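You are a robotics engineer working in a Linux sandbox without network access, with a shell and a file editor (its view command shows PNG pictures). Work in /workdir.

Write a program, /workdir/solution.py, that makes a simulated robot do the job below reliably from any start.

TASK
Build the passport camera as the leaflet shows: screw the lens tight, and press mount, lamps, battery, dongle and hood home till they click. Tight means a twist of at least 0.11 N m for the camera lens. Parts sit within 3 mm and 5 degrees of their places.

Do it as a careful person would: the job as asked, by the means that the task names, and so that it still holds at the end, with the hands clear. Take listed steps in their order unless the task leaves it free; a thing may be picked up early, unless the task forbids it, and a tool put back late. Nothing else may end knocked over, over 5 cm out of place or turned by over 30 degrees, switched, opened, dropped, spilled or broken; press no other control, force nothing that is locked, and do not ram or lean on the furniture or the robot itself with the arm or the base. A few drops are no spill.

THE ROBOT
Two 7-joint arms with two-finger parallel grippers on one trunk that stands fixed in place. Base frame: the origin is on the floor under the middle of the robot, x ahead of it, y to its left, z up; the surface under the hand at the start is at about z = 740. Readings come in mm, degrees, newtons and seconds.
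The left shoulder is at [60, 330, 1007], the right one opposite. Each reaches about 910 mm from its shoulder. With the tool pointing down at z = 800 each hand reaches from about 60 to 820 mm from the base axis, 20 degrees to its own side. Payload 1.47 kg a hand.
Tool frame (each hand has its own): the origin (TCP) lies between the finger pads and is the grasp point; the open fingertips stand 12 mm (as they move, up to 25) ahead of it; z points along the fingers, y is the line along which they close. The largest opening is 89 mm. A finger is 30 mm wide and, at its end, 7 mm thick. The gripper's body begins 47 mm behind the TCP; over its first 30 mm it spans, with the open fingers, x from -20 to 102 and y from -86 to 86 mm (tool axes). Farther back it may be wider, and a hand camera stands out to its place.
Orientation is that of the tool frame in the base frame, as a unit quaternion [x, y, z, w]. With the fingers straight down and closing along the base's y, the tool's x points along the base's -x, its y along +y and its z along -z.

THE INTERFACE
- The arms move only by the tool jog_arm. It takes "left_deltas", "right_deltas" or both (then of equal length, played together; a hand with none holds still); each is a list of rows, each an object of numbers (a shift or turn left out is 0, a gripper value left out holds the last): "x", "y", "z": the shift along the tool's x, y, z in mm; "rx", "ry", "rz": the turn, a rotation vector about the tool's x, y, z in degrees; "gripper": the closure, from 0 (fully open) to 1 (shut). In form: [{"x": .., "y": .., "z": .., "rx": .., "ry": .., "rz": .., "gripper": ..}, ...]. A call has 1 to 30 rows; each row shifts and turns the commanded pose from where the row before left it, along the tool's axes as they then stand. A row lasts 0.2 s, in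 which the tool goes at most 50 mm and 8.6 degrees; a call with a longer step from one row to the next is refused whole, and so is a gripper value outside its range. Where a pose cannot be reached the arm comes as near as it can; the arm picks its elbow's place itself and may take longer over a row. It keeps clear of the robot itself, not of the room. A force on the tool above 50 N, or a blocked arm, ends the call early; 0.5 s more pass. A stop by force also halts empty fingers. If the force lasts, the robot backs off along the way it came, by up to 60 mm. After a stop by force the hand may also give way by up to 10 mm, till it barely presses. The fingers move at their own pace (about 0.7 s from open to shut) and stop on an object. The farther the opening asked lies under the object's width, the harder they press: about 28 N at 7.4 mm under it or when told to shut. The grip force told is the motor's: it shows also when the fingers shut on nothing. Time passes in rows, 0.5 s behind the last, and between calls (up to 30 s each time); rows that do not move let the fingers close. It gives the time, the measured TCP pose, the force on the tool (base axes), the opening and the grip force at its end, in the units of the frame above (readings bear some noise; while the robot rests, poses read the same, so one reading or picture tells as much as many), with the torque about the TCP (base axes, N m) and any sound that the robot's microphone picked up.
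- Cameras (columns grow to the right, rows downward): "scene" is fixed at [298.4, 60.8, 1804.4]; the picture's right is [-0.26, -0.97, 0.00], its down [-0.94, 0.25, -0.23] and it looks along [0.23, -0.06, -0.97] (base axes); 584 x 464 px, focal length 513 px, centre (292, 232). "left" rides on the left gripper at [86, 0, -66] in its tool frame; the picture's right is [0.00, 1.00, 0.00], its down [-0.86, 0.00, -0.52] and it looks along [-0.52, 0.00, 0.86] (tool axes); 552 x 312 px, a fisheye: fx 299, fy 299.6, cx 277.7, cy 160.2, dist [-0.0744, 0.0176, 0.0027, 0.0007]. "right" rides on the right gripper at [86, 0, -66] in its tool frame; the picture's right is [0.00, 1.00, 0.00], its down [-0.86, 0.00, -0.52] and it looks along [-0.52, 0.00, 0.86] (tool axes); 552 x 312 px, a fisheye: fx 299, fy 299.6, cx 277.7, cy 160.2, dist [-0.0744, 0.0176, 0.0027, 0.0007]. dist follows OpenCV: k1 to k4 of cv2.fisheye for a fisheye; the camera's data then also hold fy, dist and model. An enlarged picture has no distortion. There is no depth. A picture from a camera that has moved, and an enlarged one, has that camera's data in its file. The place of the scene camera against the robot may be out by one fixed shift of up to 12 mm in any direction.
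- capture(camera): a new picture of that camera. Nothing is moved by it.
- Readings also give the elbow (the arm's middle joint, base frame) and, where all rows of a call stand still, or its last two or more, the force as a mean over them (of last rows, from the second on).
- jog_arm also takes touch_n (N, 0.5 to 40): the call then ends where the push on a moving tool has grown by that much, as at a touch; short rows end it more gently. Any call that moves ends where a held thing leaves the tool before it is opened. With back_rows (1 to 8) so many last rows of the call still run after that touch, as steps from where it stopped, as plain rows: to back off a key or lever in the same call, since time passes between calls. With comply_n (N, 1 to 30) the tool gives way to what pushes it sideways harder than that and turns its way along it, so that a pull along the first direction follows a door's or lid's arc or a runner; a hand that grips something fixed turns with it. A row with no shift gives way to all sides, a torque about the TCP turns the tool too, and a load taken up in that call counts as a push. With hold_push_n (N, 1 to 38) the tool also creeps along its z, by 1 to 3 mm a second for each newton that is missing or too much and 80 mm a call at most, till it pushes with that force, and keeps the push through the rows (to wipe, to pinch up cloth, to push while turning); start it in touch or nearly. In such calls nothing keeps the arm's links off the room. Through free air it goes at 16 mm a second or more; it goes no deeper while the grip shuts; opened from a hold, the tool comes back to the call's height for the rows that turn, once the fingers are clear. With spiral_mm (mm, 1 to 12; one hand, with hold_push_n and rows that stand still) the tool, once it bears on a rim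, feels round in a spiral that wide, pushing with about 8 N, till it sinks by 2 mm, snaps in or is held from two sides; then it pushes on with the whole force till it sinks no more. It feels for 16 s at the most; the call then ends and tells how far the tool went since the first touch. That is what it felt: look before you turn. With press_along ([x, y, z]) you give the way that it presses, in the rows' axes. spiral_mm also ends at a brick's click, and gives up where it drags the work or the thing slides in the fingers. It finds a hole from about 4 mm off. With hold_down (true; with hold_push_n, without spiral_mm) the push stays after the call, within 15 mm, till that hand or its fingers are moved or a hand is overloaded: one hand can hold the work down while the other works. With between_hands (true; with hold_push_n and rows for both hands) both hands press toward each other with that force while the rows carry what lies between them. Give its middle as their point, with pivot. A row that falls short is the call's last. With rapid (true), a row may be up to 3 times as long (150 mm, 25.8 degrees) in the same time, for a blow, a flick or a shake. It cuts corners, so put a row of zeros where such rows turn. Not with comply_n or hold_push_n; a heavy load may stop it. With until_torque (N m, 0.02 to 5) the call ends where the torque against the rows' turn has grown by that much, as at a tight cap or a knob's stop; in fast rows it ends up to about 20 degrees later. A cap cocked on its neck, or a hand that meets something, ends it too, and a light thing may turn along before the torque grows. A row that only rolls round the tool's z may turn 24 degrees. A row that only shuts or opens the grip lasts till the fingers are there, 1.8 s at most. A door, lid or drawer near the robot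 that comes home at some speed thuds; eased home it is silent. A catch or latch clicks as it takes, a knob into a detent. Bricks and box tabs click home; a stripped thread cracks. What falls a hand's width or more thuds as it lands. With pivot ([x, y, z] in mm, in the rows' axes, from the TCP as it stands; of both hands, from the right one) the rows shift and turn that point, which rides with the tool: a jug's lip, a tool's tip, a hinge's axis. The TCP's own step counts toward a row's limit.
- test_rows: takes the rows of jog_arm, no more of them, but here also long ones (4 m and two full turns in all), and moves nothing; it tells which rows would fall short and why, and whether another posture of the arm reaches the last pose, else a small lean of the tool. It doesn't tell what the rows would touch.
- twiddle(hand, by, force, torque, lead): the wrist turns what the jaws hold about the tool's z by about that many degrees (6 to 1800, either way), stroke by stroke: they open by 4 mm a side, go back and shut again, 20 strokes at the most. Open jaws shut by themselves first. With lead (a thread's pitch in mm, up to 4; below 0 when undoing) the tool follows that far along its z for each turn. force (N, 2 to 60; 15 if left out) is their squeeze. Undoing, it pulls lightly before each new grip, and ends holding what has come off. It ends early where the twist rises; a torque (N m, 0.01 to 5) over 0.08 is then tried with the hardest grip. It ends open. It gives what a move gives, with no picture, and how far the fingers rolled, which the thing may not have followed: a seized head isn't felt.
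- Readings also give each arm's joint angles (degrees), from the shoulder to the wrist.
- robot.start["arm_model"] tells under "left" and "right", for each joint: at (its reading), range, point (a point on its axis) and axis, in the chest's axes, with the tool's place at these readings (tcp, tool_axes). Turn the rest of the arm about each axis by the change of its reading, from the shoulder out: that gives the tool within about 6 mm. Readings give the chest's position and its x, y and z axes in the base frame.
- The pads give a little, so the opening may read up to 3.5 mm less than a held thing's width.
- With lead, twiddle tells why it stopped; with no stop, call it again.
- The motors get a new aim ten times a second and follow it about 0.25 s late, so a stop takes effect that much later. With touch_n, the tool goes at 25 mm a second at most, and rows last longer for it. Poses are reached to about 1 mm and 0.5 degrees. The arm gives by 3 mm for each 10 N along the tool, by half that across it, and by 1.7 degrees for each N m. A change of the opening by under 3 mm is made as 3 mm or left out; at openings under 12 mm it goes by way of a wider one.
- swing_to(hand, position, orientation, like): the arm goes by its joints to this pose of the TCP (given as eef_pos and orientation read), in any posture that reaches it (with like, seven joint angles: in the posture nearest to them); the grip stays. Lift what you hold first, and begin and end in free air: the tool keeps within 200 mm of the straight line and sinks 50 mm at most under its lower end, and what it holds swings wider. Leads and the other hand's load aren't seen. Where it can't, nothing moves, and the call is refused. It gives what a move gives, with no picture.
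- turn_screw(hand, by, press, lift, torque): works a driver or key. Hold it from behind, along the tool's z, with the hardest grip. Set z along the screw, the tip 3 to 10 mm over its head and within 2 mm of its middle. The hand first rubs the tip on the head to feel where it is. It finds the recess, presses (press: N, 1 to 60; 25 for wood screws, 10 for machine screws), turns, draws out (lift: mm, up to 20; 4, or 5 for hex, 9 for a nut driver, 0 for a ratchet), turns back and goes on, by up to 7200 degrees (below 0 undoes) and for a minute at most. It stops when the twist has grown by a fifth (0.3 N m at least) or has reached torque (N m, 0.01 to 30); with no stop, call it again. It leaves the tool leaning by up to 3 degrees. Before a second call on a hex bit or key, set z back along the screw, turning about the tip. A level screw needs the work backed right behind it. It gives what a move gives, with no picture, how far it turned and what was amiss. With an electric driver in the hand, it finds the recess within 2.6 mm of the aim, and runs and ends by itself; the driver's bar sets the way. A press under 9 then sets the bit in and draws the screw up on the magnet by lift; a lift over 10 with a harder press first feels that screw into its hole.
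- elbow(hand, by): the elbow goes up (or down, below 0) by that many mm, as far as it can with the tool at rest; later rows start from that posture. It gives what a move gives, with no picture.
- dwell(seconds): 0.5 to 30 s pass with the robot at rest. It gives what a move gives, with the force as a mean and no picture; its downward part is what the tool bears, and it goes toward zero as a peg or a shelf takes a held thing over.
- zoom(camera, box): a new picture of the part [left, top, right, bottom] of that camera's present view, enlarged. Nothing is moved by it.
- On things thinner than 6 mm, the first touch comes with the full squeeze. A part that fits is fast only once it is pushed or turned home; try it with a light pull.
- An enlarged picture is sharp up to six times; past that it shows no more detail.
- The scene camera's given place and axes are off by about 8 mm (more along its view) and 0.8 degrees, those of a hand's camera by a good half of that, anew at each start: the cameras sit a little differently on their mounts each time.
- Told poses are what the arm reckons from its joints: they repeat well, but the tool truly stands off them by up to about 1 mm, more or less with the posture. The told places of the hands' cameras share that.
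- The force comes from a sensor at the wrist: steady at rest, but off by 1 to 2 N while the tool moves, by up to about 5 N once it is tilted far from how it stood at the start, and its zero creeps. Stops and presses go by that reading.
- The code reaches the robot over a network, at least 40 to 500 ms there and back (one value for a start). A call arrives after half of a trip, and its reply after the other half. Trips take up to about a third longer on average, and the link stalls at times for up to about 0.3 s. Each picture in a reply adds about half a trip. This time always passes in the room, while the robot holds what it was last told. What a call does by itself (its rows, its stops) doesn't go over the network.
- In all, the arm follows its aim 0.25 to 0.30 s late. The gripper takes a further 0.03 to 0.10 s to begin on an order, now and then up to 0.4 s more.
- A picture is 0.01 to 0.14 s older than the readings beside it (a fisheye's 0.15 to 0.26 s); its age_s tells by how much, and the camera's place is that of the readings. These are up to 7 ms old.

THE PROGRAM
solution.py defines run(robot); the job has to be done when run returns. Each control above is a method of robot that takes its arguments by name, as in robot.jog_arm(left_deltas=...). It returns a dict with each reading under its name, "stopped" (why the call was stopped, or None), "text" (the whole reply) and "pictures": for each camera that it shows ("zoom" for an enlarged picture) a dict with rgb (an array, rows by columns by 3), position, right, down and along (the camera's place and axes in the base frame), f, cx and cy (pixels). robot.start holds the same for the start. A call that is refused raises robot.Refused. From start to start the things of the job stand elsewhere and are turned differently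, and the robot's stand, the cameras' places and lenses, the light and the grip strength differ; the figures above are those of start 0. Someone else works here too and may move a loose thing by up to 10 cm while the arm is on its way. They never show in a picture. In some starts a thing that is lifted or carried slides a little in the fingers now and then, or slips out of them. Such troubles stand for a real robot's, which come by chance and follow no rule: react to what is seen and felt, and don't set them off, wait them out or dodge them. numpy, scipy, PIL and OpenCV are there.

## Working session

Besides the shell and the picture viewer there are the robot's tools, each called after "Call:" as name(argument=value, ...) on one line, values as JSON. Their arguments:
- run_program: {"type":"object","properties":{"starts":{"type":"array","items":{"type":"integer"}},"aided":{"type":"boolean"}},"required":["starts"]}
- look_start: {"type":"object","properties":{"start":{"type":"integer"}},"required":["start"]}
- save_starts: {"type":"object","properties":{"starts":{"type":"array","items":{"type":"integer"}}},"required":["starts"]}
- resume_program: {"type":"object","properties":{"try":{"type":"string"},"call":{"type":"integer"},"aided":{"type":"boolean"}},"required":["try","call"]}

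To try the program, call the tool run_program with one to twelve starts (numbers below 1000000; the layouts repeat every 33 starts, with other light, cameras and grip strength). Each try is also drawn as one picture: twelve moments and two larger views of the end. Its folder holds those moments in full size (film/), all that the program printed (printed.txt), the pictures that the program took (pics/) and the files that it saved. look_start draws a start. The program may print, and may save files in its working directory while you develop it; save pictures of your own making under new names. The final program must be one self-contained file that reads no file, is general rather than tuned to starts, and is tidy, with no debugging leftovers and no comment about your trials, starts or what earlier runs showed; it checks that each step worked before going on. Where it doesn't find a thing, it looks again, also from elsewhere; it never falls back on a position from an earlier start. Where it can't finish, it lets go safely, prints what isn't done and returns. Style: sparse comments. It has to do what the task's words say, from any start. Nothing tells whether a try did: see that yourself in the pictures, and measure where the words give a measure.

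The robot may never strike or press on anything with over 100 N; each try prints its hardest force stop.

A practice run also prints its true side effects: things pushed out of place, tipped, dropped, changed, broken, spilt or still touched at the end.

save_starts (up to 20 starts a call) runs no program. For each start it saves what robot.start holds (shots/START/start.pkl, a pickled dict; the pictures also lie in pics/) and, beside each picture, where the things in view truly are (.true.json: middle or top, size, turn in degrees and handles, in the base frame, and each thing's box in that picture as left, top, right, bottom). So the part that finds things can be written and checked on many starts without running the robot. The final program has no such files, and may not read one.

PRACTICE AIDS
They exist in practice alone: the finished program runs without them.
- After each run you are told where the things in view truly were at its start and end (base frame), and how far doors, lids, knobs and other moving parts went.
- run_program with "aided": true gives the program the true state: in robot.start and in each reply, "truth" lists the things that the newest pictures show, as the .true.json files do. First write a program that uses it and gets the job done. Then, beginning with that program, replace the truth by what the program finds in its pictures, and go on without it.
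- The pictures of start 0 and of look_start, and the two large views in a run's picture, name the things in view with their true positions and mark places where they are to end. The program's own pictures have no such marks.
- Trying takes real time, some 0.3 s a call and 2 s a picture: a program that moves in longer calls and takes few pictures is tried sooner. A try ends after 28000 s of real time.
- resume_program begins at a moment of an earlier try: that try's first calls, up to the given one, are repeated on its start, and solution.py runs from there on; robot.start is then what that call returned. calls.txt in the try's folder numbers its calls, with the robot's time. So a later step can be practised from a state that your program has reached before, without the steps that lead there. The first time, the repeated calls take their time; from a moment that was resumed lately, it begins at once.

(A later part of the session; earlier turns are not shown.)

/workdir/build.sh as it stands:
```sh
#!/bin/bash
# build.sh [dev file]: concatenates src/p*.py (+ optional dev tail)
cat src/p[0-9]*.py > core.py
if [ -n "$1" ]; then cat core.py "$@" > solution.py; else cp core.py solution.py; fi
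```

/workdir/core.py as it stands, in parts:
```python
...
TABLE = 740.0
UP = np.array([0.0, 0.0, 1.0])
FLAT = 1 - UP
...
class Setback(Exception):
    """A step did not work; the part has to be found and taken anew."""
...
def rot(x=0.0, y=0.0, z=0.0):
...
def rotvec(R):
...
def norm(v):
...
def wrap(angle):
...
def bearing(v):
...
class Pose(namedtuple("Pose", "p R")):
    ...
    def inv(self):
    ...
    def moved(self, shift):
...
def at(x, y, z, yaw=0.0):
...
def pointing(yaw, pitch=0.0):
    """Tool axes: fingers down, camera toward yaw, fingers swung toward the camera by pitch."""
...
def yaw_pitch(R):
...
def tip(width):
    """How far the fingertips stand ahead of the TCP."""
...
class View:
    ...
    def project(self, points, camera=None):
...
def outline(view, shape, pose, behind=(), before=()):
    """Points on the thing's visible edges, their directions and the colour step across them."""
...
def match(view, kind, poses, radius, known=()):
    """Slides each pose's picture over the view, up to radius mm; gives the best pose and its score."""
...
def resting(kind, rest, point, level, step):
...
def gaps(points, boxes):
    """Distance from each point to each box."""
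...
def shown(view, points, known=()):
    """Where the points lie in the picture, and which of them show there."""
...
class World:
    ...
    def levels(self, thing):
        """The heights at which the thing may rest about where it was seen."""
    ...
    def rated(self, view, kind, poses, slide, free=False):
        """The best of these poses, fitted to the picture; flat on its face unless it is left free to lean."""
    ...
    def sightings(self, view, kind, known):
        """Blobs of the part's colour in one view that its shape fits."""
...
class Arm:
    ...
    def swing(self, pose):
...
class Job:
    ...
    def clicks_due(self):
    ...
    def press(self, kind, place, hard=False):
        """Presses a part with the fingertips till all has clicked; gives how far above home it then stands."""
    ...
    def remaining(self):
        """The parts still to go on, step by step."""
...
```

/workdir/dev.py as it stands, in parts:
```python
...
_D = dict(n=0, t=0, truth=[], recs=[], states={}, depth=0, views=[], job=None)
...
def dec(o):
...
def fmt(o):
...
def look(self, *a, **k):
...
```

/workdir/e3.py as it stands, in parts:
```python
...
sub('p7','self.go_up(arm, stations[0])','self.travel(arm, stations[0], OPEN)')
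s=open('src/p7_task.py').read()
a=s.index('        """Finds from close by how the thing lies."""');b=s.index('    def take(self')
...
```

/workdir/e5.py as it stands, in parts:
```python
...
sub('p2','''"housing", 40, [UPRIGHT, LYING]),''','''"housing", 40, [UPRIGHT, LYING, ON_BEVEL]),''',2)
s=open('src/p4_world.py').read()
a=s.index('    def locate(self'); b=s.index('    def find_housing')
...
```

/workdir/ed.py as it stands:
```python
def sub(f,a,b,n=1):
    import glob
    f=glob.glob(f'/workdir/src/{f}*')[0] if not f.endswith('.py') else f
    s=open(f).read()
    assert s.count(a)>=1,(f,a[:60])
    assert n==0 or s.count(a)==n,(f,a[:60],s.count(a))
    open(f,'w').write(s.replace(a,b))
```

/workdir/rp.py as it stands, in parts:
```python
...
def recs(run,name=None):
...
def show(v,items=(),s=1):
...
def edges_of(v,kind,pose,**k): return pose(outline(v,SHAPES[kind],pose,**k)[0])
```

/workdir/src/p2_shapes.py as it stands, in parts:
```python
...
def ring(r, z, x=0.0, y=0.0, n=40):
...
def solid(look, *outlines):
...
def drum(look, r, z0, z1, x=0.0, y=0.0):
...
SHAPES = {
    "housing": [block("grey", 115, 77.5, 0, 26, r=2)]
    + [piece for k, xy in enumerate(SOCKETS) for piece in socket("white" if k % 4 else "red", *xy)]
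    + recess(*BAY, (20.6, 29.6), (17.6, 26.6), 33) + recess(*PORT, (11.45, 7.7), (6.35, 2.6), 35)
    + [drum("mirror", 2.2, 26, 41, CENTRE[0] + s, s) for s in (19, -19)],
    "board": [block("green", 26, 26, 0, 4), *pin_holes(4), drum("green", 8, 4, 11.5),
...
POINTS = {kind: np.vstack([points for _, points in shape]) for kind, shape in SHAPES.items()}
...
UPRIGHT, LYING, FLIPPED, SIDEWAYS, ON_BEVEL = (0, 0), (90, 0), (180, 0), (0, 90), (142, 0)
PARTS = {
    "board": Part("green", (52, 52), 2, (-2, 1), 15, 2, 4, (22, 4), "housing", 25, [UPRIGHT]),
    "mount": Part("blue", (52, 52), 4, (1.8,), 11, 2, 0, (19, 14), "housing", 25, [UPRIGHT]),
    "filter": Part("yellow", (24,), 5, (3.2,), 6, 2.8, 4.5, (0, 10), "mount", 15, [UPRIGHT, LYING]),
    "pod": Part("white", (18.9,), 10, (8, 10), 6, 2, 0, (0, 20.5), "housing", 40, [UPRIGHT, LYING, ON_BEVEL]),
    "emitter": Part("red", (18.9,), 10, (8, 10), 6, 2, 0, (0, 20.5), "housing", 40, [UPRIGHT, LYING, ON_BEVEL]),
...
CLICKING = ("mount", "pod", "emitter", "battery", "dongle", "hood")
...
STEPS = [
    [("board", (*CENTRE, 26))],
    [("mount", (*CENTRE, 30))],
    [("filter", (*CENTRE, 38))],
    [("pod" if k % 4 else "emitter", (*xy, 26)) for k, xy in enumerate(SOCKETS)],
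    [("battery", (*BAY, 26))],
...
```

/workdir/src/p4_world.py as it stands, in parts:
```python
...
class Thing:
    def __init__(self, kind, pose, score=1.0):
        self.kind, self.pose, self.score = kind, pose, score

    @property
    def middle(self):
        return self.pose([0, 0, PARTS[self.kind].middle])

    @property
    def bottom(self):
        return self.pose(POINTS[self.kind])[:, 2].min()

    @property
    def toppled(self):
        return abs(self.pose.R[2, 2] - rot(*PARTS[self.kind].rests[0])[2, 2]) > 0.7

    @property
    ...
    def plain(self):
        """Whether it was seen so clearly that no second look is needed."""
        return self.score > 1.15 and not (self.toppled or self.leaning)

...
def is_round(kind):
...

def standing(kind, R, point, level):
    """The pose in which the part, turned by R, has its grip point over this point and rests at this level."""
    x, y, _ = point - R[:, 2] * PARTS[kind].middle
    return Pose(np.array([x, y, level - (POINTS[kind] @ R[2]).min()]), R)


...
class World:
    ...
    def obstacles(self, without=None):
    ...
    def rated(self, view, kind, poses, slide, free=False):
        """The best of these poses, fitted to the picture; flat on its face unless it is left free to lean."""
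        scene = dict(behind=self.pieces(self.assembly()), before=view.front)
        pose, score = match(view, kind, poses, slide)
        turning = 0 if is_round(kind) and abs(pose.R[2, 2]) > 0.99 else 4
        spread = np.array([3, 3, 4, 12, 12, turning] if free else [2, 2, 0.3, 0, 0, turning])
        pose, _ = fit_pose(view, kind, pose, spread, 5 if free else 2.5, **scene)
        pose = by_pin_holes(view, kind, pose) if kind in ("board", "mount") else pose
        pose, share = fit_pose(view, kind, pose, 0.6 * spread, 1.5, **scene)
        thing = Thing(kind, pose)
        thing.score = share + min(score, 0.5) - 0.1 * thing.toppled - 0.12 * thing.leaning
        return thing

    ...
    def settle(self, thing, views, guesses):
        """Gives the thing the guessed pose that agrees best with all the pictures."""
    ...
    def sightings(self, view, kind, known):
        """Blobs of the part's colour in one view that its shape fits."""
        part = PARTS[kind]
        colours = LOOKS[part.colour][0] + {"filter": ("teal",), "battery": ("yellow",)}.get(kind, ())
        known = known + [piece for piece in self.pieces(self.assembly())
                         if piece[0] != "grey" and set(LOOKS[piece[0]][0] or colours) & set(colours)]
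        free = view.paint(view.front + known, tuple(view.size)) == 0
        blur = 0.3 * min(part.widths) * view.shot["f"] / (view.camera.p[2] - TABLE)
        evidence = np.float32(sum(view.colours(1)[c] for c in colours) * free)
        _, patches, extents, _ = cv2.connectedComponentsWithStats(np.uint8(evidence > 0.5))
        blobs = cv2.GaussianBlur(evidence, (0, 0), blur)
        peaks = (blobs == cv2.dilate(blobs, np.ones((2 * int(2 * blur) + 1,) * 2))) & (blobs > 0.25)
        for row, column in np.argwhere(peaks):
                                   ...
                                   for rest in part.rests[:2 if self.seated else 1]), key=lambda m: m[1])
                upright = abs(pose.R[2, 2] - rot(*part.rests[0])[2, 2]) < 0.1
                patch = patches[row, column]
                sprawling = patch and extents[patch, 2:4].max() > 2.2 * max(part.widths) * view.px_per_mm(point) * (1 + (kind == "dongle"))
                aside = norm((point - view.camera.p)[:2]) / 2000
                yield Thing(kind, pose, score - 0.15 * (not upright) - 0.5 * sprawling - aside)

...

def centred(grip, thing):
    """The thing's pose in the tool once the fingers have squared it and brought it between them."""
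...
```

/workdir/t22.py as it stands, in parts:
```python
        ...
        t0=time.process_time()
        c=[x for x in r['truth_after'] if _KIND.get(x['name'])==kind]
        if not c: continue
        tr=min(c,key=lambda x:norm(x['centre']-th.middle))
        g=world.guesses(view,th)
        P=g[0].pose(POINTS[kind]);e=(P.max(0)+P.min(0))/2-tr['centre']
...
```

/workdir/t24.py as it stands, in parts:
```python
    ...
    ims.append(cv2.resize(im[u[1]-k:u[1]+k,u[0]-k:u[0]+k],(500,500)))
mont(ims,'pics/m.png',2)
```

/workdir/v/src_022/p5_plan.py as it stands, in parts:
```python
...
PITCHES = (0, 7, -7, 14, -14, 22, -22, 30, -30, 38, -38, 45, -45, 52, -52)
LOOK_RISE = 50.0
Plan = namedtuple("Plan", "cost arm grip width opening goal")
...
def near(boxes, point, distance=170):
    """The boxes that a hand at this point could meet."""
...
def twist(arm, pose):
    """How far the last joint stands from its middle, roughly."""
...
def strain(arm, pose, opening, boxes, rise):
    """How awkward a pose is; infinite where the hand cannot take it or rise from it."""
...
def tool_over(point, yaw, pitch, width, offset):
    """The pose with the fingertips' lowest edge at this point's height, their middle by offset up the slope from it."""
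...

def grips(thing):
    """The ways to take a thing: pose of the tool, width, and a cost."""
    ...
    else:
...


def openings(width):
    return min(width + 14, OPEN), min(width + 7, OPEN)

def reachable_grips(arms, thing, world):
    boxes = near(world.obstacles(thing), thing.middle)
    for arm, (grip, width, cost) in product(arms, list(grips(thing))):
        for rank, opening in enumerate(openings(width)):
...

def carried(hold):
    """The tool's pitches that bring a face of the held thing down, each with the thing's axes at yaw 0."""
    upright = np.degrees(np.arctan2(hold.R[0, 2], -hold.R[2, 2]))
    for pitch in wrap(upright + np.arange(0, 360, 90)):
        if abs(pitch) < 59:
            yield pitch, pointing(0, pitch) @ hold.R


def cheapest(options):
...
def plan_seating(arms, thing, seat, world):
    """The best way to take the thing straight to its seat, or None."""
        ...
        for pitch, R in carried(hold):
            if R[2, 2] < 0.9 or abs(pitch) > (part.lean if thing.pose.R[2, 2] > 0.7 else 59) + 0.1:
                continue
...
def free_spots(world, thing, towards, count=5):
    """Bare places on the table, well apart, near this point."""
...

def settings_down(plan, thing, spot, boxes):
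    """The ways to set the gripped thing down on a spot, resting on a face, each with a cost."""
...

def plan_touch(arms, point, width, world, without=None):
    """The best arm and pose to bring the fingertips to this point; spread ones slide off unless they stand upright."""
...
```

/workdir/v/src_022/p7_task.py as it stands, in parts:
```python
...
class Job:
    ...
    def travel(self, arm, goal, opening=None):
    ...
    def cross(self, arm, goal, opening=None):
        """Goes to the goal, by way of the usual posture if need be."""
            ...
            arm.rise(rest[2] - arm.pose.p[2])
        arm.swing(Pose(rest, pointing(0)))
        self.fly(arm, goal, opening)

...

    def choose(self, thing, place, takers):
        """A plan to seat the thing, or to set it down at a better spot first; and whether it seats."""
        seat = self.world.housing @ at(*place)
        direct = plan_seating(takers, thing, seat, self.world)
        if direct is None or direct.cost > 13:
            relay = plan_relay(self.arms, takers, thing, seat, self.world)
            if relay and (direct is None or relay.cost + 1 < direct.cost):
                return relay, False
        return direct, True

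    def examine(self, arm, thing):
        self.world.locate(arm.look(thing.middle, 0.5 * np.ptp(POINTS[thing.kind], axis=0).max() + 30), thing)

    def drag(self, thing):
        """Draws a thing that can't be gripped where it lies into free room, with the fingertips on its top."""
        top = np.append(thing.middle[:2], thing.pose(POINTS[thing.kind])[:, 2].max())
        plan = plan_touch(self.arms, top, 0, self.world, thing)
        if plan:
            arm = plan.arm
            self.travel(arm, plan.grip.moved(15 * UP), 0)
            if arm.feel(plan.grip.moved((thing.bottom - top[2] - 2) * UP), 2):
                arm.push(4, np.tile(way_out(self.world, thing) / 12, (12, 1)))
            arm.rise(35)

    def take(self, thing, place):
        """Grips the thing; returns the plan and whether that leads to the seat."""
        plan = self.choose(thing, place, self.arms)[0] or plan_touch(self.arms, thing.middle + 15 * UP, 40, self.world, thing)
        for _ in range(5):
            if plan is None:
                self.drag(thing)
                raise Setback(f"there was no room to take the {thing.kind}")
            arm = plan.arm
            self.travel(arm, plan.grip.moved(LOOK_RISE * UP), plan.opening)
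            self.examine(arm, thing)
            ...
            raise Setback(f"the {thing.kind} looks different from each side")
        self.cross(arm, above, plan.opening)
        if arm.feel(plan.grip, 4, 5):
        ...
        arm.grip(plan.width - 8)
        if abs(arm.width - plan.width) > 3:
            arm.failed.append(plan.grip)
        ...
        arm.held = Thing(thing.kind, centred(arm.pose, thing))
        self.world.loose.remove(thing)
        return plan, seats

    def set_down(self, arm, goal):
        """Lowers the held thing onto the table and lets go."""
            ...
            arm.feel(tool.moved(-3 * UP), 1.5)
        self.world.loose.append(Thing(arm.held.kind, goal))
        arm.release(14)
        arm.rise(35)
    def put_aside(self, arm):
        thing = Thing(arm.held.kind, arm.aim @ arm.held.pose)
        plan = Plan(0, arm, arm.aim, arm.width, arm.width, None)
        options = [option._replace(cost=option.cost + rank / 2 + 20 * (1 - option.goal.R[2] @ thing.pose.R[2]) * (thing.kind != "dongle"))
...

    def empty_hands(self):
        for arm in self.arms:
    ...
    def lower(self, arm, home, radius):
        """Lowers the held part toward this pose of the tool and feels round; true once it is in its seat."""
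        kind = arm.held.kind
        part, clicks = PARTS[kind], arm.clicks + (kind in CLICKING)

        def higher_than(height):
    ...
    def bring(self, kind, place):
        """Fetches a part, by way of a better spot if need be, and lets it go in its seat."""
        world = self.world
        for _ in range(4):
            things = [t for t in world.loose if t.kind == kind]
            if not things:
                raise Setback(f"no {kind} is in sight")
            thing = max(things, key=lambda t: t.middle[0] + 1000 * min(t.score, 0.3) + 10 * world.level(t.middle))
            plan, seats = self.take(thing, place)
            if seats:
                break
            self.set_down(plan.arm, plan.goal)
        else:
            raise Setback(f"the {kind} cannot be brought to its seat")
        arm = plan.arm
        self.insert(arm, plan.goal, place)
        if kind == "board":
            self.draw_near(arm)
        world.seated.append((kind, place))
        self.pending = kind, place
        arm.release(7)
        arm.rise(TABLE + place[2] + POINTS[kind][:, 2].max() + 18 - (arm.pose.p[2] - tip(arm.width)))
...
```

```bash
cd /workdir && cat > e6.py <<'E'
from ed import sub
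sub('p2','''    return [solid("steel", ring(8.5, 0)), drum("mirror", 9.45, 0.9, 6.1),''','''    return [solid("foot", ring(8.5, 0)), drum("band", 9.45, 0.9, 6.1),''')
sub('p2','''    "mirror": ((), (100, 115, 100)),''','''    "mirror": ((), (100, 115, 100)),
    "band": ((), (100, 115, 100)),
    "foot": ((), (215, 215, 215)),''')
sub('p3','''        keep = (inner == number) & (outer < number) & (norm(step) > 35)''','''        keep = (inner == number) & (outer < number) & (norm(step) > 35) & ((outer > len(behind)) | (look != "band"))''')
sub('p4','''                found += [self.rated(view, kind, resting(kind, rest, thing.middle, level, 8), 22) for level in self.levels(thing)]''',
'''                for level in self.levels(thing):
                    poses = resting(kind, rest, thing.middle, level, 6)
                    found += [self.rated(view, kind, poses[i:i + 10], 22) for i in range(0, len(poses), 10)]''')
E
python e6.py && ./build.sh dev.py && sed -i 's/        g=world.guesses(view,th)/        if os.environ.get("K") and kind not in os.environ["K"]: continue\n        g=world.guesses(view,th)/' t22.py && (K="pod" python t22.py 022 > v/o1.txt & K="emitter" python t22.py 022 > v/o2.txt; wait); cat v/o1.txt v/o2.txt
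```

```text
022_0 220 pod true 90  [1.22 t90 b-71 e1.1] [0.85 t80 b-66 e1.5] [0.80 t0 b87 e0.7]
022_0 241 pod true 90  [1.20 t90 b-80 e0.7] [0.86 t0 b-78 e1.0] [0.80 t90 b6 e1.9]
022_0 318 pod true 90  [1.16 t90 b94 e1.4] [0.88 t42 b-44 e2.7] [0.83 t61 b74 e3.1]
022_0 341 pod true 90  [1.11 t90 b88 e1.7] [1.10 t90 b87 e1.7] [0.86 t40 b-51 e2.9]
022_0 368 pod true 90  [0.97 t0 b-28 e1.6] [0.92 t18 b-93 e4.8] [0.89 t64 b84 e2.9]
022_0 370 pod true 90  [1.03 t90 b86 e1.5] [1.02 t90 b86 e1.5] [0.90 t22 b-87 e3.6]
022_0 393 pod true 90  [0.90 t71 b-92 e5.3] [0.83 t45 b47 e3.7] [0.78 t90 b-11 e2.6]
022_0 415 pod true 90  [1.12 t90 b88 e1.5] [0.92 t90 b79 e1.1] [0.85 t68 b74 e0.9]
022_0 438 pod true 90  [1.11 t90 b87 e1.2] [0.86 t64 b70 e3.3] [0.82 t90 b79 e1.2]
022_13 403 pod true 0  [0.49 t90 b-76 e88.0] [0.45 t90 b102 e78.5] [0.33 t98 b15 e81.4]
022_13 445 pod true 142  [0.95 t142 b151 e1.4] [0.90 t48 b-61 e1.4] [0.64 t90 b-65 e2.8]
022_13 470 pod true 90  [1.00 t90 b94 e1.1] [0.89 t90 b0 e1.8] [0.78 t38 b-174 e6.4]
022_13 492 pod true 90  [1.03 t90 b94 e0.8] [0.80 t0 b-86 e1.8] [0.79 t37 b-180 e6.1]
022_13 494 pod true 90  [0.99 t90 b94 e0.9] [0.94 t54 b-81 e2.9] [0.89 t52 b84 e1.6]
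022_13 517 pod true 90  [1.03 t90 b93 e0.9] [0.82 t90 b-0 e1.5] [0.77 t67 b85 e2.4]
022_13 540 pod true 90  [0.97 t90 b94 e0.6] [0.82 t0 b-164 e1.9] [0.78 t65 b85 e3.7]
022_13 542 pod true 90  [0.98 t90 b92 e1.4] [0.90 t52 b83 e2.2] [0.88 t52 b88 e2.8]
022_13 565 pod true 90  [0.93 t90 b91 e0.7] [0.88 t71 b80 e1.0] [0.86 t90 b85 e0.5]
022_13 567 pod true 90  [0.95 t90 b91 e0.7] [0.92 t53 b82 e2.4] [0.90 t0 b-49 e1.9]
022_13 589 pod true 90  [0.98 t90 b91 e0.7] [0.95 t53 b-85 e3.6] [0.90 t53 b81 e2.3]
022_16 266 pod true 0  [1.28 t15 b-168 e2.2] [1.15 t63 b25 e2.7] [1.05 t61 b97 e3.8]
022_16 294 pod true 0  [1.10 t0 b-14 e0.9] [1.03 t65 b156 e2.6] [0.78 t20 b-179 e2.3]
pod 43 [0.49, 0.96, 1.2] 0.49 1.4
022_12 310 emitter true 142  [0.79 t149 b169 e4.1] [0.75 t142 b162 e1.8] [0.62 t149 b169 e3.8]
022_12 327 emitter true 142  [0.84 t149 b169 e4.0] [0.81 t149 b169 e4.1] [0.78 t142 b162 e1.7]
022_12 349 emitter true 142  [0.45 t142 b161 e1.8] [0.23 t148 b163 e3.6] [0.06 t142 b146 e1.8]
022_12 367 emitter true 142  [1.04 t142 b155 e1.7] [0.70 t150 b166 e3.8] [0.52 t142 b145 e1.7]
022_12 385 emitter true 142  [0.11 t142 b163 e2.2] [-0.02 t148 b161 e3.1] [-0.22 t142 b145 e1.8]
022_12 402 emitter true 142  [0.82 t142 b162 e1.8] [0.80 t149 b169 e4.0] [0.62 t148 b169 e3.8]
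022_12 420 emitter true 142  [0.28 t142 b161 e1.7] [0.03 t148 b162 e3.5] [-0.16 t142 b146 e1.9]
022_16 427 emitter true 90  [0.93 t90 b141 e2.0] [0.78 t95 b143 e3.6] [0.71 t90 b150 e2.2]
022_16 450 emitter true 90  [0.89 t90 b144 e1.6] [0.83 t96 b144 e3.2] [0.75 t90 b149 e1.6]
022_16 472 emitter true 90  [0.90 t90 b147 e1.8] [0.85 t90 b149 e1.7] [0.82 t95 b147 e3.4]
022_16 496 emitter true 142  [0.91 t142 b148 e2.3] [0.90 t148 b158 e3.7] [0.83 t142 b145 e2.3]
022_16 534 emitter true 142  [0.80 t142 b150 e2.1] [0.74 t142 b143 e2.2] [0.46 t150 b175 e4.4]
022_16 552 emitter true 142  [0.79 t142 b149 e2.4] [0.78 t142 b143 e2.4] [0.70 t149 b155 e5.6]
022_16 570 emitter true 142  [0.95 t142 b149 e2.1] [0.86 t148 b156 e4.2] [0.79 t147 b156 e4.0]
022_16 588 emitter true 142  [0.94 t142 b149 e2.1] [0.83 t142 b145 e2.1] [0.80 t147 b158 e3.8]
022_16 620 emitter true 142  [0.77 t142 b149 e2.2] [0.75 t142 b142 e2.4] [0.05 t150 b170 e12.5]
022_16 638 emitter true 142  [0.97 t142 b149 e2.4] [0.91 t148 b157 e3.3] [0.81 t149 b159 e3.6]
emitter 23 [0.11, 0.51, 0.91] 0.26 0.9all:490: RuntimeWarning: divide by zero encountered in divide
```

```bash
cd /workdir && cat > e7.py <<'E'
from ed import sub
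sub('p2','''    return [solid("foot", ring(8.5, 0)), drum("band", 9.45, 0.9, 6.1),''','''    return [solid("steel", ring(8.5, 0)), drum("mirror", 9.45, 0.9, 6.1),''')
sub('p2','''
    "band": ((), (100, 115, 100)),
    "foot": ((), (215, 215, 215)),''','')
sub('p3',''' & ((outer > len(behind)) | (look != "band"))''','')

# ---- squaring
s=open('src/p4_world.py').read()
a=s.index('def centred(')
s=s[:a]+'''def squared(kind, R, way):
    """The part's axes R, turned so that the side that faces most nearly this way faces it squarely."""
    side = way @ R
    side = R @ (side * (FLAT if is_round(kind) and abs(side[2]) < 0.7 else np.abs(side) == np.abs(side).max()))
    side /= norm(side)
    return rot(*np.degrees(np.cross(side, way)) / np.sinc(np.arccos(min(side @ way, 1)) / np.pi)) @ R


def centred(grip, thing):
    """The thing's pose in the tool once the fingers have squared it and brought it between them."""
    hold, middle = grip.inv() @ thing.pose, PARTS[thing.kind].middle
    R = squared(thing.kind, hold.R, np.array([0.0, 1.0, 0.0]))
    return Pose(hold([0, 0, middle]) * [1, 0, 1] - R[:, 2] * middle, R)
'''
open('src/p4_world.py','w').write(s)

s=open('src/p5_plan.py').read()
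a=s.index('def grips(thing)'); b=s.index('def openings(')
s=s[:a]+'''def sides(thing):
    """The yaws of the tool at which the fingers meet two sides of the thing, each with the width."""
    part, R = PARTS[thing.kind], thing.pose.R
    if is_round(thing.kind):
        found = [(yaw, part.widths[0]) for yaw in (range(0, 180, 15) if abs(R[2, 2]) > 0.9 else [bearing(R[:, 2])])]
    else:
        found = [(bearing(R[:, i]) + 90, part.widths[i]) for i in (0, 1) if abs(R[2, i]) < 0.6]
    return [(yaw + flip, width) for yaw, width in found for flip in (0, 180)]


def grips(thing):
    """The usual ways to take a thing: pose of the tool, width, and a cost."""
    part = PARTS[thing.kind]
    lows = [1.5] if thing.kind == "dongle" else part.lows
    for (yaw, width), pitch, (rank, low) in product(sides(thing), PITCHES, enumerate(lows)):
        if abs(pitch) <= (part.lean + 20 if thing.kind == "board" else 60):
            offset = min(abs(pitch) * 15 / 35, 15)
            if thing.kind == "filter":
                # So low a ring slips out under the pads unless it lies near their lowest corner.
                offset, low = 10, max(low - 5 * np.sin(np.radians(abs(pitch))), 1.2)
            point = np.append(thing.middle[:2], thing.bottom + low)
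            yield tool_over(point, yaw, pitch, width, offset), width, rank + width / 25


def rescue_grips(thing):
    """Ways to take a thing that lies badly: shallow, near an edge of the pads, or by its ends."""
    ways, axis, length = sides(thing), thing.pose.R[:, 2], POINTS[thing.kind][:, 2].max()
    if abs(axis[2]) < 0.3 and abs(length - 2 * PARTS[thing.kind].middle) < 2:
        ways += [(bearing(axis) + turn, length) for turn in (90, -90)]
    for (yaw, width), pitch, offset, depth in product(ways, PITCHES, (0, 5, -5, 10, -10), (7, 4.5, 2, -0.5)):
        R = pointing(yaw, pitch)
        yield Pose(thing.middle - R @ [offset, 0, tip(width) - depth], R), width, width / 25 + abs(offset) / 8 + (7 - depth) ** 2 / 10


'''+s[b:]
s=s.replace('''def reachable_grips(arms, thing, world):
    boxes = near(world.obstacles(thing), thing.middle)
    for arm, (grip, width, cost) in product(arms, list(grips(thing))):''','''def reachable_grips(arms, thing, world, ways=grips):
    boxes = near(world.obstacles(thing), thing.middle)
    for arm, (grip, width, cost) in product(arms, list(ways(thing))):''')
s=s.replace('''def carried(hold):
    """The tool's pitches that bring a face of the held thing down, each with the thing's axes at yaw 0."""
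    upright = np.degrees(np.arctan2(hold.R[0, 2], -hold.R[2, 2]))
    for pitch in wrap(upright + np.arange(0, 360, 90)):
        if abs(pitch) < 59:
            yield pitch, pointing(0, pitch) @ hold.R
''','''def carried(hold, slack=0):
    """The tool's pitches that bring a face of the held thing down, to within slack; each with the thing's axes at yaw 0."""
    upright = np.degrees(np.arctan2(hold.R[0, 2], -hold.R[2, 2]))
    for flat in wrap(upright + np.arange(0, 360, 90)):
        for pitch in {flat, np.clip(flat, -30, 48)}:
            if abs(pitch) < 59 and abs(pitch - flat) <= slack:
                yield pitch, pointing(0, pitch) @ hold.R
''')
s=s.replace('''            if R[2, 2] < 0.9 or abs(pitch) > (part.lean if thing.pose.R[2, 2] > 0.7 else 59) + 0.1:''','''            if R[2, 2] < 0.9 or abs(pitch) > part.lean + 0.1:''')
a=s.index('def settings_down('); b=s.index('def plan_touch(')
s=s[:a]+'''def settings_down(plan, thing, spot, boxes, R):
    """The ways to set the gripped thing down on a spot, with its axes R at any yaw, each with a cost."""
    hold = centred(plan.grip, thing)
    for yaw in range(0, 360, 30):
        goal = standing(thing.kind, rot(z=yaw) @ R, spot, TABLE)
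        tool = (goal @ hold.inv()).moved((PARTS[thing.kind].drop * (thing.kind == "board") + 0.5) * UP)
        cost = strain(plan.arm, tool, plan.width + 14, boxes, 30)
        if cost < np.inf:
            yield plan._replace(cost=plan.cost + cost + abs(twist(plan.arm, tool) - twist(plan.arm, plan.grip)) / 200, goal=goal)


def plan_relay(arms, takers, thing, seat, world):
    """The best way to set the thing down where it can be taken anew for its seat, or None."""
    starts = sorted(reachable_grips(takers, thing, world), key=lambda plan: plan.cost)
    kinds = {}
    for plan in starts:
        kinds.setdefault((plan.arm.hand, round(yaw_pitch(plan.grip.R)[1])), plan)
    others, best = copy(world), None
    others.loose = [t for t in world.loose if t is not thing]
    for spot in free_spots(world, thing, np.array([520, (thing.middle[1] + 2 * seat.p[1]) / 3, TABLE])):
        boxes, outcomes = near(world.obstacles(thing), spot), {}
        for plan in kinds.values():
            for _, R in carried(centred(plan.grip, thing)):
                for option in [] if toppled(thing.kind, R) else settings_down(plan, thing, spot, boxes, R):
                    axes = option.goal.R[:, 2] if is_round(thing.kind) else option.goal.R[:, ::2].ravel()
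                    outcomes.setdefault(tuple(np.rint(axes * 1.4).astype(int)), []).append(option)
        for option in map(cheapest, outcomes.values()):
            onward = plan_seating(arms, Thing(thing.kind, option.goal), seat, others)
            if onward and option.cost + onward.cost < (best.cost if best else np.inf):
                best = option._replace(cost=option.cost + onward.cost)
    return best


def plan_rescue(plans, thing, world):
    """The best of these grips by which to set the thing down in the open, as near to upright as may be; or None."""
    spots = [(spot, near(world.obstacles(thing), spot)) for spot in free_spots(world, thing, thing.middle - [120, 0, 0], 4)]
    options = []
    for plan in plans:
        for _, R in carried(centred(plan.grip, thing), 32):
            rest = squared(thing.kind, R, UP)
            options.append((plan._replace(cost=plan.cost + 20 * toppled(thing.kind, rest) + norm(rotvec(rest @ R.T)) / 12), R))
    best = None
    for plan, R in sorted(options, key=lambda option: option[0].cost):
        if best and plan.cost + 1 > best.cost:
            break
        found = [option._replace(cost=option.cost + rank / 2) for rank, (spot, boxes) in enumerate(spots)
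                 for option in settings_down(plan, thing, spot, boxes, R)]
        best = cheapest(found + [best] * bool(best))
    return best


'''+s[b:]
open('src/p5_plan.py','w').write(s)

sub('p4','''    @property
    def toppled(self):
        return abs(self.pose.R[2, 2] - rot(*PARTS[self.kind].rests[0])[2, 2]) > 0.7

''','')
sub('p4','''not (self.toppled or self.leaning)''','''not (toppled(self.kind, self.pose.R) or self.leaning)''')
sub('p4','''0.1 * thing.toppled -''','''0.1 * bool(toppled(kind, pose.R)) -''')
sub('p4','''def standing(kind''','''def toppled(kind, R):
    """By how many quarter turns the part with these axes is off the way that it usually rests."""
    return round(abs(R[2, 2] - rot(*PARTS[kind].rests[0])[2, 2]))


def standing(kind''')
sub('p4','''                upright = abs(pose.R[2, 2] - rot(*part.rests[0])[2, 2]) < 0.1
''','')
sub('p4','''score - 0.15 * (not upright) -''','''score - 0.4 * toppled(kind, pose.R) -''')

s=open('src/p7_task.py').read()
a=s.index('    def choose('); b=s.index('    def drag(')
s=s[:a]+'''    def choose(self, thing, place, takers):
        """A plan to seat the thing, or to set it down at a better spot first; and whether it seats."""
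        world = self.world
        seat = world.housing @ at(*place)
        if not (toppled(thing.kind, thing.pose.R) or thing.leaning):
            direct = plan_seating(takers, thing, seat, world)
            if direct is None or direct.cost > 13:
                relay = plan_relay(self.arms, takers, thing, seat, world)
                if relay and (direct is None or relay.cost + 1 < direct.cost):
                    return relay, False
            if direct:
                return direct, True
        return plan_rescue(reachable_grips(takers, thing, world, rescue_grips), thing, world), False

    def examine(self, arm, thing):
        """Finds from close by how the thing lies; true if that took looks from other sides too."""
        world, views, guesses = self.world, [], []
        middle, start = thing.middle, arm.aim
        for turn in (0, 100, -100, 55, -55, 30, -30):
            if turn:
                pose = at(*middle, turn) @ at(*-middle) @ start
                if strain(arm, pose, arm.width, near(world.obstacles(), middle), 0) == np.inf:
                    continue
                self.cross(arm, pose)
            views.append(arm.look(middle, 0.5 * np.ptp(POINTS[thing.kind], axis=0).max() + 30))
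            found = world.guesses(views[-1], thing)
            guesses += found
            if found[0].plain and not turn or len(views) == 3 or max(guess.score for guess in guesses) < 0.3:
                break
        world.settle(thing, views, guesses)
        return len(views) > 1

'''+s[b:]
a=s.index('        plan = self.choose(thing, place, self.arms)[0] or'); b=s.index('        self.cross(arm, above, plan.opening)')
s=s[:a]+'''        world = self.world
        plan = (None if toppled(thing.kind, thing.pose.R) else self.choose(thing, place, self.arms)[0]) or plan_touch(self.arms, thing.middle + 15 * UP, 40, world, thing)
        if plan is None:
            raise Setback(f"the {thing.kind} is out of reach")
        for _ in range(3):
            arm = plan.arm
            self.travel(arm, plan.grip.moved(LOOK_RISE * UP), plan.opening)
            thorough = self.examine(arm, thing)
            plan, seats = self.choose(thing, place, [arm])
            if plan is None:
                plan, seats = self.choose(thing, place, [other for other in self.arms if other is not arm])
            if plan is None:
                self.drag(thing)
                raise Setback(f"there was no room to take the {thing.kind}")
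            above = plan.grip.moved(LOOK_RISE * UP)
            if plan.arm is arm and (thorough or norm(above.p - arm.aim.p) < 14 and norm(rotvec(above.R @ arm.aim.R.T)) < 20):
                break
        arm = plan.arm
'''+s[b:]
s=s.replace('        self.cross(arm, above, plan.opening)','        self.travel(arm, above, plan.opening)')
s=s.replace("abs(arm.width - plan.width) > 3:","abs(arm.width - plan.width) > 1.6:")
s=s.replace("        self.world.loose.remove(thing)\n        return plan, seats","        world.loose.remove(thing)\n        return plan, seats")
s=s.replace('''        self.world.loose.append(Thing(arm.held.kind, goal))
''','''        kind = arm.held.kind
        self.world.loose.append(Thing(kind, standing(kind, squared(kind, goal.R, UP), Thing(kind, goal).middle, TABLE)))
''')
a=s.index('        plan = Plan(0, arm, arm.aim'); b=s.index('    def empty_hands')
s=s[:a]+'''        plan = plan_rescue([Plan(0, arm, arm.aim, arm.width, arm.width, None)], thing, self.world)
        if plan is None:
            raise Setback("no room to set the part down")
        self.set_down(arm, plan.goal)

'''+s[b:]
s=s.replace('''        arm.swing(Pose(rest, pointing(0)))
        self.fly''','''        with suppress(Setback):
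            arm.swing(Pose(rest, pointing(0)))
        self.fly''')
open('src/p7_task.py','w').write(s)
E
python e7.py && ./build.sh dev.py && python -c "import core" && sed -n '/^def plan_seating/,/^def free_spots/p' src/p5_plan.py | head -20
```

```text
def plan_seating(arms, thing, seat, world):
    """The best way to take the thing straight to its seat, or None."""
    part = PARTS[thing.kind]
    boxes = near(world.obstacles(thing), seat.p)
    known, best = {}, None
    for plan in sorted(reachable_grips(arms, thing, world), key=lambda plan: plan.cost):
        if best and plan.cost > best.cost:
            break
        hold = centred(plan.grip, thing)
        for pitch, R in carried(hold):
            if R[2, 2] < 0.9 or abs(pitch) > part.lean + 0.1:
                continue
            fitting = bearing(seat.R[:, 0]) - bearing(R[:, 0])
            for yaw in range(0, 360, 15) if is_round(thing.kind) else (fitting, fitting + 180):
                goal = Pose(seat.p, rot(z=yaw) @ R)
                tool = (goal @ hold.inv()).moved(part.drop * UP)
                key = (plan.arm.hand, round(yaw), round(pitch), round(tool.p[2]), plan.width)
                if key not in known:
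                    known[key] = strain(plan.arm, tool, openings(plan.width)[1], boxes, part.rim + 14)
                cost = plan.cost + known[key] + abs(twist(plan.arm, tool) - twist(plan.arm, plan.grip)) / 200
```

```bash
cd /workdir && cat > e8.py <<'E'
from ed import sub
sub('p5','''    lows = [1.5] if thing.kind == "dongle" else part.lows
''','')
sub('p5','''enumerate(lows))''','''enumerate(part.lows))''')
sub('p2','''32, (25,), 9, 4.5, 0, (0, 44), "housing", 58, [LYING, SIDEWAYS])''','''32, (1.5,), 9, 4.5, 0, (0, 44), "housing", 58, [LYING, SIDEWAYS, UPRIGHT])''')
sub('p4','''    def level(self, point):''','''    def steps_left(self):
        steps = [[item for item in step if item not in self.seated] for step in STEPS]
        return [step for step in steps if step]

    def next_seats(self, kind):
        return [self.housing @ at(*place) for step in self.steps_left()[:1] for other, place in step if other == kind]

    def level(self, point):''')
sub('p4','''        return sorted({*map(self.level, thing.middle + ring(25, 0, n=8)), *np.rint(boxes[under, 7]), *rails})''',
'''        seats = [round(seat.p[2]) for seat in self.next_seats(thing.kind) if norm((seat.p - thing.middle) * FLAT) < 15]
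        return sorted({*map(self.level, thing.middle + ring(25, 0, n=8)), *np.rint(boxes[under, 7]), *rails, *seats})''')
sub('p4','''        wanted = [kind for step in STEPS for kind, place in step if (kind, place) not in self.seated]
        seen = [thing for kind in set(wanted) for view in views for thing in self.sightings(view, kind, self.leaflet)]
''','''        wanted = [kind for step in self.steps_left() for kind, _ in step]
        seen = [thing for kind in set(wanted) for view in views for thing in self.sightings(view, kind, self.leaflet)]
        seen += [Thing("hood", *match(view, "hood", [seat], 10)) for seat in self.next_seats("hood")
                 for view in views if shown(view, seat(POINTS["hood"]))[2].all()]
''')
sub('p7','''        self.silent = []
''','''        self.retried = []
        self.silent = []
''')
sub('p7','''            world.seated.remove((kind, place))
            self.pending = None
            raise Setback(f"the {kind} is not in its seat")
        return height
''','''            self.unseat(kind, place)
        return height

    def unseat(self, kind, place):
        self.world.seated.remove((kind, place))
        self.pending = None
        raise Setback(f"the {kind} is not in its seat")
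''')
sub('p7','''            self.press(*step, hard=rank == 1)
''','''            self.press(*step, hard=rank == 1)
        if self.arms[0].clicks < self.clicks_due() and kind in CLICKING and (kind, place) not in self.retried:
            self.retried.append((kind, place))
            self.unseat(kind, place)
''')
sub('p7','''        steps = [[item for item in step if item not in self.world.seated or item == self.pending] for step in STEPS]
        return [step for step in steps if step]
''','''        return [[self.pending]] * bool(self.pending) + self.world.steps_left()
''')
sub('p7','''        step = self.pending or max(self.remaining()[0], key''','''        step = max(self.remaining()[0], key''')
E
python e8.py && ./build.sh dev.py && cat > t26.py <<'E'
exec(open('rp.py').read())
import time
_D['live']=False
P_=builtins.print
for run,ns in (('022_start0',(220,318,370,415)),('022_start12',(310,)),('022_start13',(60,82,132,202,445,470,589)),('022_start16',(81,427,496))):
    for r in recs(run,'examine'):
        if r['n'] not in ns: continue
        job=dec(r['job']);th=dec(r['args'][1]);view=dec(r['views'][0]);world=job.world
        th=min([t for t in world.loose if t.kind==th.kind],key=lambda t:norm(t.middle-th.middle))
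        g=world.guesses(view,th); world.settle(th,[view],g)
        place=[p for s in world.steps_left() for k,p in s if k==th.kind][0]
        t0=time.process_time()
        out=Job.choose.__closure__ and None
        plan,seats=job.choose(th,place,job.arms)
        if plan:
            hold=centred(plan.grip,th); P_('   ',run,r['n'],fmt(th),'mid in tool',hold([0,0,PARTS[th.kind].middle])-[0,0,tip(plan.width)],'down',fmt(plan.goal@hold.inv()))
E
python t26.py
```

```text
  choose -> (Plan(26.1 r <612.2,-356.7,770.4 y66 p52> w18.9 o33 -> <548.7,-395.0,749.5 yaw-60.0 z-0.000>) False) 
    022_start0 220 pod<617.9,-343.5,759.2 y-24 p0> mid in tool [-10.   0.  -7.] down <548.7,-395.0,767.7 y30 p-0>
  choose -> (Plan(13.5 l <636.7,19.4,798.1 y-87 p30> w18.9 o33 -> <422.5,115.7,744.3 yaw-150.0 z0.866>) False) 
    022_start0 318 pod<637.8,2.2,775.5 yaw-176.5 z-0.000> mid in tool [-5.  0. -2.] down <428.0,106.2,770.5 y-60 p-30>
  choose -> (Plan(28.6 l <626.8,21.9,796.3 y-96 p52> w18.9 o26 -> <425.0,111.3,749.5 yaw-150.0 z0.000>) False) 
    022_start0 370 pod<625.3,7.6,785.1 y174 p-0> mid in tool [-10.   0.  -7.] down <425.0,111.3,767.7 y-60 p0>
  choose -> (Plan(16.8 l <634.3,17.4,802.8 y-92 p30> w18.9 o33 -> <380.0,55.0,744.3 yaw180.0 z0.866>) False) 
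    022_start0 415 pod<633.9,3.3,775.5 yaw178.4 z-0.000> mid in tool [-10.    0.    0.5] down <380.0,38.5,770.2 y-90 p-30>
  choose -> (Plan(26.1 r <692.5,-371.8,771.4 y-10 p52> w18.9 o33 -> <610.0,-400.0,749.5 yaw-90.0 z-0.000>) False) 
    022_start12 310 emitter<707.5,-374.4,759.4 y-135 p17> mid in tool [-10.    0.   -4.5] down <612.6,-400.0,768.7 y0 p-7>
  choose -> (Plan(5.3 l <563.3,287.3,764.8 y-93 p-7> w52 o66 -> <380.0,280.0,740.0 yaw150.0 z1.000>) False) 
    022_start13 60 board<563.4,289.8,745.1 yaw86.2 z0.986> mid in tool [ 0.   0.  -4.5] down <379.4,280.3,759.9 y-30 p2>
  choose -> (Plan(5.0 l <653.0,174.3,792.1 y18 p0> w52 o66 -> <380.0,280.0,740.0 yaw90.0 z1.000>) False) 
    022_start13 82 board<658.0,175.2,774.8 yaw107.6 z0.952> mid in tool [ 5.  0. -7.] down <375.3,280.0,757.5 y0 p-1>
  choose -> (Plan(5.2 l <644.6,168.4,791.8 y-9 p14> w52 o66 -> <380.0,280.0,740.0 yaw90.0 z1.000>) False) 
    022_start13 132 board<649.6,167.6,772.5 yaw80.8 z0.947> mid in tool [-0.   0.  -4.5] down <381.5,280.0,759.8 y0 p-5>
  choose -> (None False) 
  choose -> (Plan(25.7 r <698.1,-258.7,770.3 y-37 p52> w18.9 o33 -> <648.7,-305.0,749.5 yaw-120.0 z-0.000>) False) 
    022_start13 445 pod<709.6,-267.3,759.1 y-127 p-0> mid in tool [-10.   0.  -7.] down <648.7,-305.0,767.7 y-30 p-0>
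  choose -> (Plan(10.4 r <735.3,-285.7,768.4 y92 p-14> w18.9 o33 -> <635.9,-302.3,744.0 yaw120.0 z0.883>) False) 
    022_start13 470 pod<736.0,-305.5,749.5 yaw-177.8 z0.000> mid in tool [-5.   0.  -4.5] down <629.6,-306.0,770.4 y30 p48>
  choose -> (Plan(10.5 r <744.1,-284.9,768.4 y91 p-14> w18.9 o33 -> <635.9,-302.3,744.0 yaw120.0 z0.883>) False) 
    022_start13 589 pod<744.4,-304.8,749.5 yaw-179.0 z-0.000> mid in tool [-5.   0.  -4.5] down <629.6,-306.0,770.4 y30 p48>
  choose -> (Plan(4.6 r <608.0,-37.5,796.8 y90 p0> w52 o66 -> <400.0,-40.0,740.0 yaw60.0 z1.000>) False) 
    022_start16 81 board<608.6,-37.5,779.5 yaw89.7 z0.956> mid in tool [-0.  0. -7.] down <400.0,-40.0,757.4 y60 p-0>
  choose -> (Plan(10.4 r <655.8,-285.8,769.6 y-40 p30> w18.9 o33 -> <385.0,-60.0,744.3 yaw-90.0 z0.866>) False) 
    022_start16 427 emitter<672.3,-299.8,749.5 yaw-130.2 z-0.000> mid in tool [ 0.  0. -2.] down <391.6,-60.0,773.0 y0 p-30>
  choose -> (Plan(26.0 r <645.7,-282.0,773.0 y-31 p45> w18.9 o33 -> <388.7,-55.0,749.5 yaw-60.0 z0.000>) False) 
    022_start16 496 emitter<657.5,-289.0,759.1 y-121 p-0> mid in tool [-10.    0.   -4.5] down <390.8,-53.8,768.8 y30 p-7>
```

```bash
cd /workdir && cat > e9.py <<'E'
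from ed import sub
sub('p4','''        thing = Thing(kind, pose)
        thing.score = share + min''','''        girth = cv2.arcLength(cv2.convexHull(np.float32(view.project(pose(POINTS[kind])))), True)
        coverage = min(len(outline(view, SHAPES[kind], pose, **scene)[0]) * EDGE_STEP / (0.7 * girth), 1)
        thing = Thing(kind, pose)
        thing.score = share * coverage + min''')
sub('p3','ends[-1] / 9,','ends[-1] / EDGE_STEP,')
sub('p3','''def tone(rgb):''','''EDGE_STEP = 9


def tone(rgb):''')
E
python e9.py && ./build.sh dev.py && (K="pod" python t22.py 022 > v/o1.txt & K="emitter" python t22.py 022 > v/o2.txt; wait); cat v/o1.txt v/o2.txt; cat > t27.py <<'E'
exec(open('rp.py').read())
_D['live']=False
P_=builtins.print
r=[r for r in recs('022_start13','examine') if r['n']==202][0]
job=dec(r['job']);th=dec(r['args'][1]);view=dec(r['views'][0]);world=job.world
th=min([t for t in world.loose if t.kind==th.kind],key=lambda t:norm(t.middle-th.middle))
g=world.guesses(view,th); world.settle(th,[view],g)
P_(fmt(th),th.pose.R,sides(th),th.bottom,[(x['name'],x['centre']) for x in r['truth_after'] if norm(np.subtract(x['centre'],th.middle))<130])
b=near(world.obstacles(th),th.middle); P_(b[gaps(th.middle[None]*FLAT,b)[0]<60])
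cv2.imwrite('pics/m.png',show(view,[edges_of(view,'mount',th.pose)]))
E
python t27.py
```

```text
022_0 220 pod true 90  [0.82 t59 b102 e5.9] [0.81 t90 b109 e1.4] [0.80 t142 b-114 e3.3]
022_0 241 pod true 90  [0.86 t0 b-78 e1.0] [0.81 t90 b6 e1.9] [0.78 t42 b-47 e2.6]
022_0 318 pod true 90  [1.33 t90 b93 e1.5] [0.85 t90 b83 e1.8] [0.84 t142 b144 e2.5]
022_0 341 pod true 90  [1.22 t90 b87 e1.7] [1.22 t90 b87 e1.7] [0.86 t40 b-51 e2.9]
022_0 368 pod true 90  [0.97 t0 b-28 e1.6] [0.92 t18 b-93 e4.8] [0.87 t107 b87 e2.4]
022_0 370 pod true 90  [0.98 t100 b87 e0.9] [0.90 t22 b-87 e3.6] [0.90 t90 b86 e0.6]
022_0 393 pod true 90  [1.14 t90 b83 e1.2] [0.95 t71 b75 e1.7] [0.88 t90 b-96 e4.1]
022_0 415 pod true 90  [1.26 t90 b88 e1.5] [1.06 t90 b85 e1.2] [0.82 t41 b-45 e2.7]
022_0 438 pod true 90  [1.24 t90 b87 e1.2] [1.22 t90 b87 e1.2] [1.06 t90 b-94 e0.9]
022_13 403 pod true 0  [0.75 t90 b-76 e88.0] [0.68 t90 b102 e78.5] [0.64 t142 b-150 e99.0]
022_13 445 pod true 142  [0.97 t142 b143 e2.0] [0.95 t142 b149 e2.3] [0.86 t142 b-144 e1.4]
022_13 470 pod true 90  [1.22 t90 b92 e1.1] [0.91 t60 b81 e4.0] [0.90 t90 b0 e1.8]
022_13 492 pod true 90  [1.31 t90 b94 e0.8] [0.80 t0 b-86 e1.8] [0.78 t58 b84 e4.1]
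022_13 494 pod true 90  [1.30 t90 b94 e0.9] [0.94 t54 b-81 e2.9] [0.91 t52 b84 e1.6]
022_13 517 pod true 90  [1.19 t90 b92 e0.8] [0.89 t38 b-177 e7.4] [0.83 t90 b-0 e1.5]
022_13 540 pod true 90  [1.26 t90 b94 e0.6] [0.82 t0 b-164 e1.9] [0.76 t90 b-96 e6.6]
022_13 542 pod true 90  [1.30 t90 b92 e1.4] [0.95 t90 b85 e1.0] [0.88 t52 b88 e2.8]
022_13 565 pod true 90  [1.29 t90 b92 e0.6] [0.82 t70 b82 e2.6] [0.80 t0 b55 e1.9]
022_13 567 pod true 90  [1.28 t90 b91 e0.7] [0.92 t90 b85 e0.6] [0.90 t53 b82 e2.4]
022_13 589 pod true 90  [1.30 t90 b91 e0.7] [0.95 t90 b85 e0.5] [0.90 t52 b-84 e3.2]
022_16 266 pod true 0  [1.28 t15 b-168 e2.2] [1.05 t63 b25 e2.7] [1.02 t0 b170 e0.7]
022_16 294 pod true 0  [1.10 t0 b-14 e0.9] [0.92 t90 b-35 e0.6] [0.90 t90 b-29 e0.6]
pod 43 [0.75, 0.97, 1.3] 0.49 1.4
022_12 310 emitter true 142  [0.79 t142 b162 e2.7] [0.75 t142 b144 e1.9] [0.63 t149 b170 e1.6]
022_12 327 emitter true 142  [0.77 t142 b162 e2.7] [0.68 t142 b144 e1.7] [0.40 t142 b-150 e6.0]
022_12 349 emitter true 142  [0.80 t142 b162 e2.7] [0.73 t142 b145 e2.9] [0.40 t142 b-150 e6.5]
022_12 367 emitter true 142  [0.74 t142 b144 e1.7] [0.65 t142 b156 e2.5] [0.50 t154 b151 e2.3]
022_12 385 emitter true 142  [0.77 t142 b162 e2.5] [0.54 t142 b144 e2.7] [0.40 t142 b-150 e5.9]
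022_12 402 emitter true 142  [0.85 t142 b162 e2.7] [0.67 t142 b144 e1.7] [0.56 t154 b152 e2.5]
022_12 420 emitter true 142  [0.77 t142 b162 e2.6] [0.68 t142 b145 e2.8] [0.40 t142 b-150 e6.0]
022_16 427 emitter true 90  [0.83 t90 b140 e2.0] [0.70 t73 b139 e2.6] [0.66 t90 b150 e2.1]
022_16 450 emitter true 90  [0.75 t90 b144 e1.6] [0.63 t90 b150 e1.6] [0.46 t73 b151 e2.9]
022_16 472 emitter true 90  [0.85 t90 b150 e1.8] [0.79 t90 b145 e1.8] [0.62 t73 b145 e2.6]
022_16 496 emitter true 142  [0.78 t142 b149 e2.4] [0.75 t142 b144 e2.2] [0.68 t148 b162 e2.3]
022_16 534 emitter true 142  [0.75 t142 b150 e2.7] [0.74 t142 b144 e2.7] [0.40 t142 b-150 e7.4]
022_16 552 emitter true 142  [0.79 t142 b144 e3.4] [0.79 t142 b150 e3.4] [0.48 t158 b146 e4.3]
022_16 570 emitter true 142  [0.70 t142 b144 e2.0] [0.68 t142 b150 e1.9] [0.59 t151 b153 e2.4]
022_16 588 emitter true 142  [0.79 t142 b150 e2.0] [0.78 t142 b144 e2.0] [0.74 t151 b153 e1.7]
022_16 620 emitter true 142  [0.76 t142 b144 e2.8] [0.62 t142 b150 e2.1] [0.43 t159 b148 e4.3]
022_16 638 emitter true 142  [0.76 t142 b150 e3.1] [0.74 t142 b144 e2.1] [0.65 t148 b163 e1.8]
emitter 23 [0.7, 0.75, 0.79] 0.26 0.9
mount<539.4,204.3,751.7 yaw-35.8 z0.880> [[ 0.8  0.4 -0.5]
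 [-0.6  0.8 -0.1]
 [ 0.3  0.3  0.9]] [(np.float64(54.22719448269516), 52), (np.float64(234.22719448269515), 52), (np.float64(151.549124877203), 52), (np.float64(331.549124877203), 52)] 734.2492058683497 [('sensor board', [647.0, 170.0, 772.0]), ('lens mount', [540.0, 204.0, 764.0]), ('iris emitter', [513.0, 111.0, 750.0]), ('flash pod', [455.0, 163.0, 750.0])]
[[654.1 141.4   1.    0.2  77.5 115.    0.  766. ]
 [596.4 202.3   0.5   0.9   0.    0.   13.5 772. ]
 [588.9 157.    0.    1.    0.    0.   13.5 772. ]]
```

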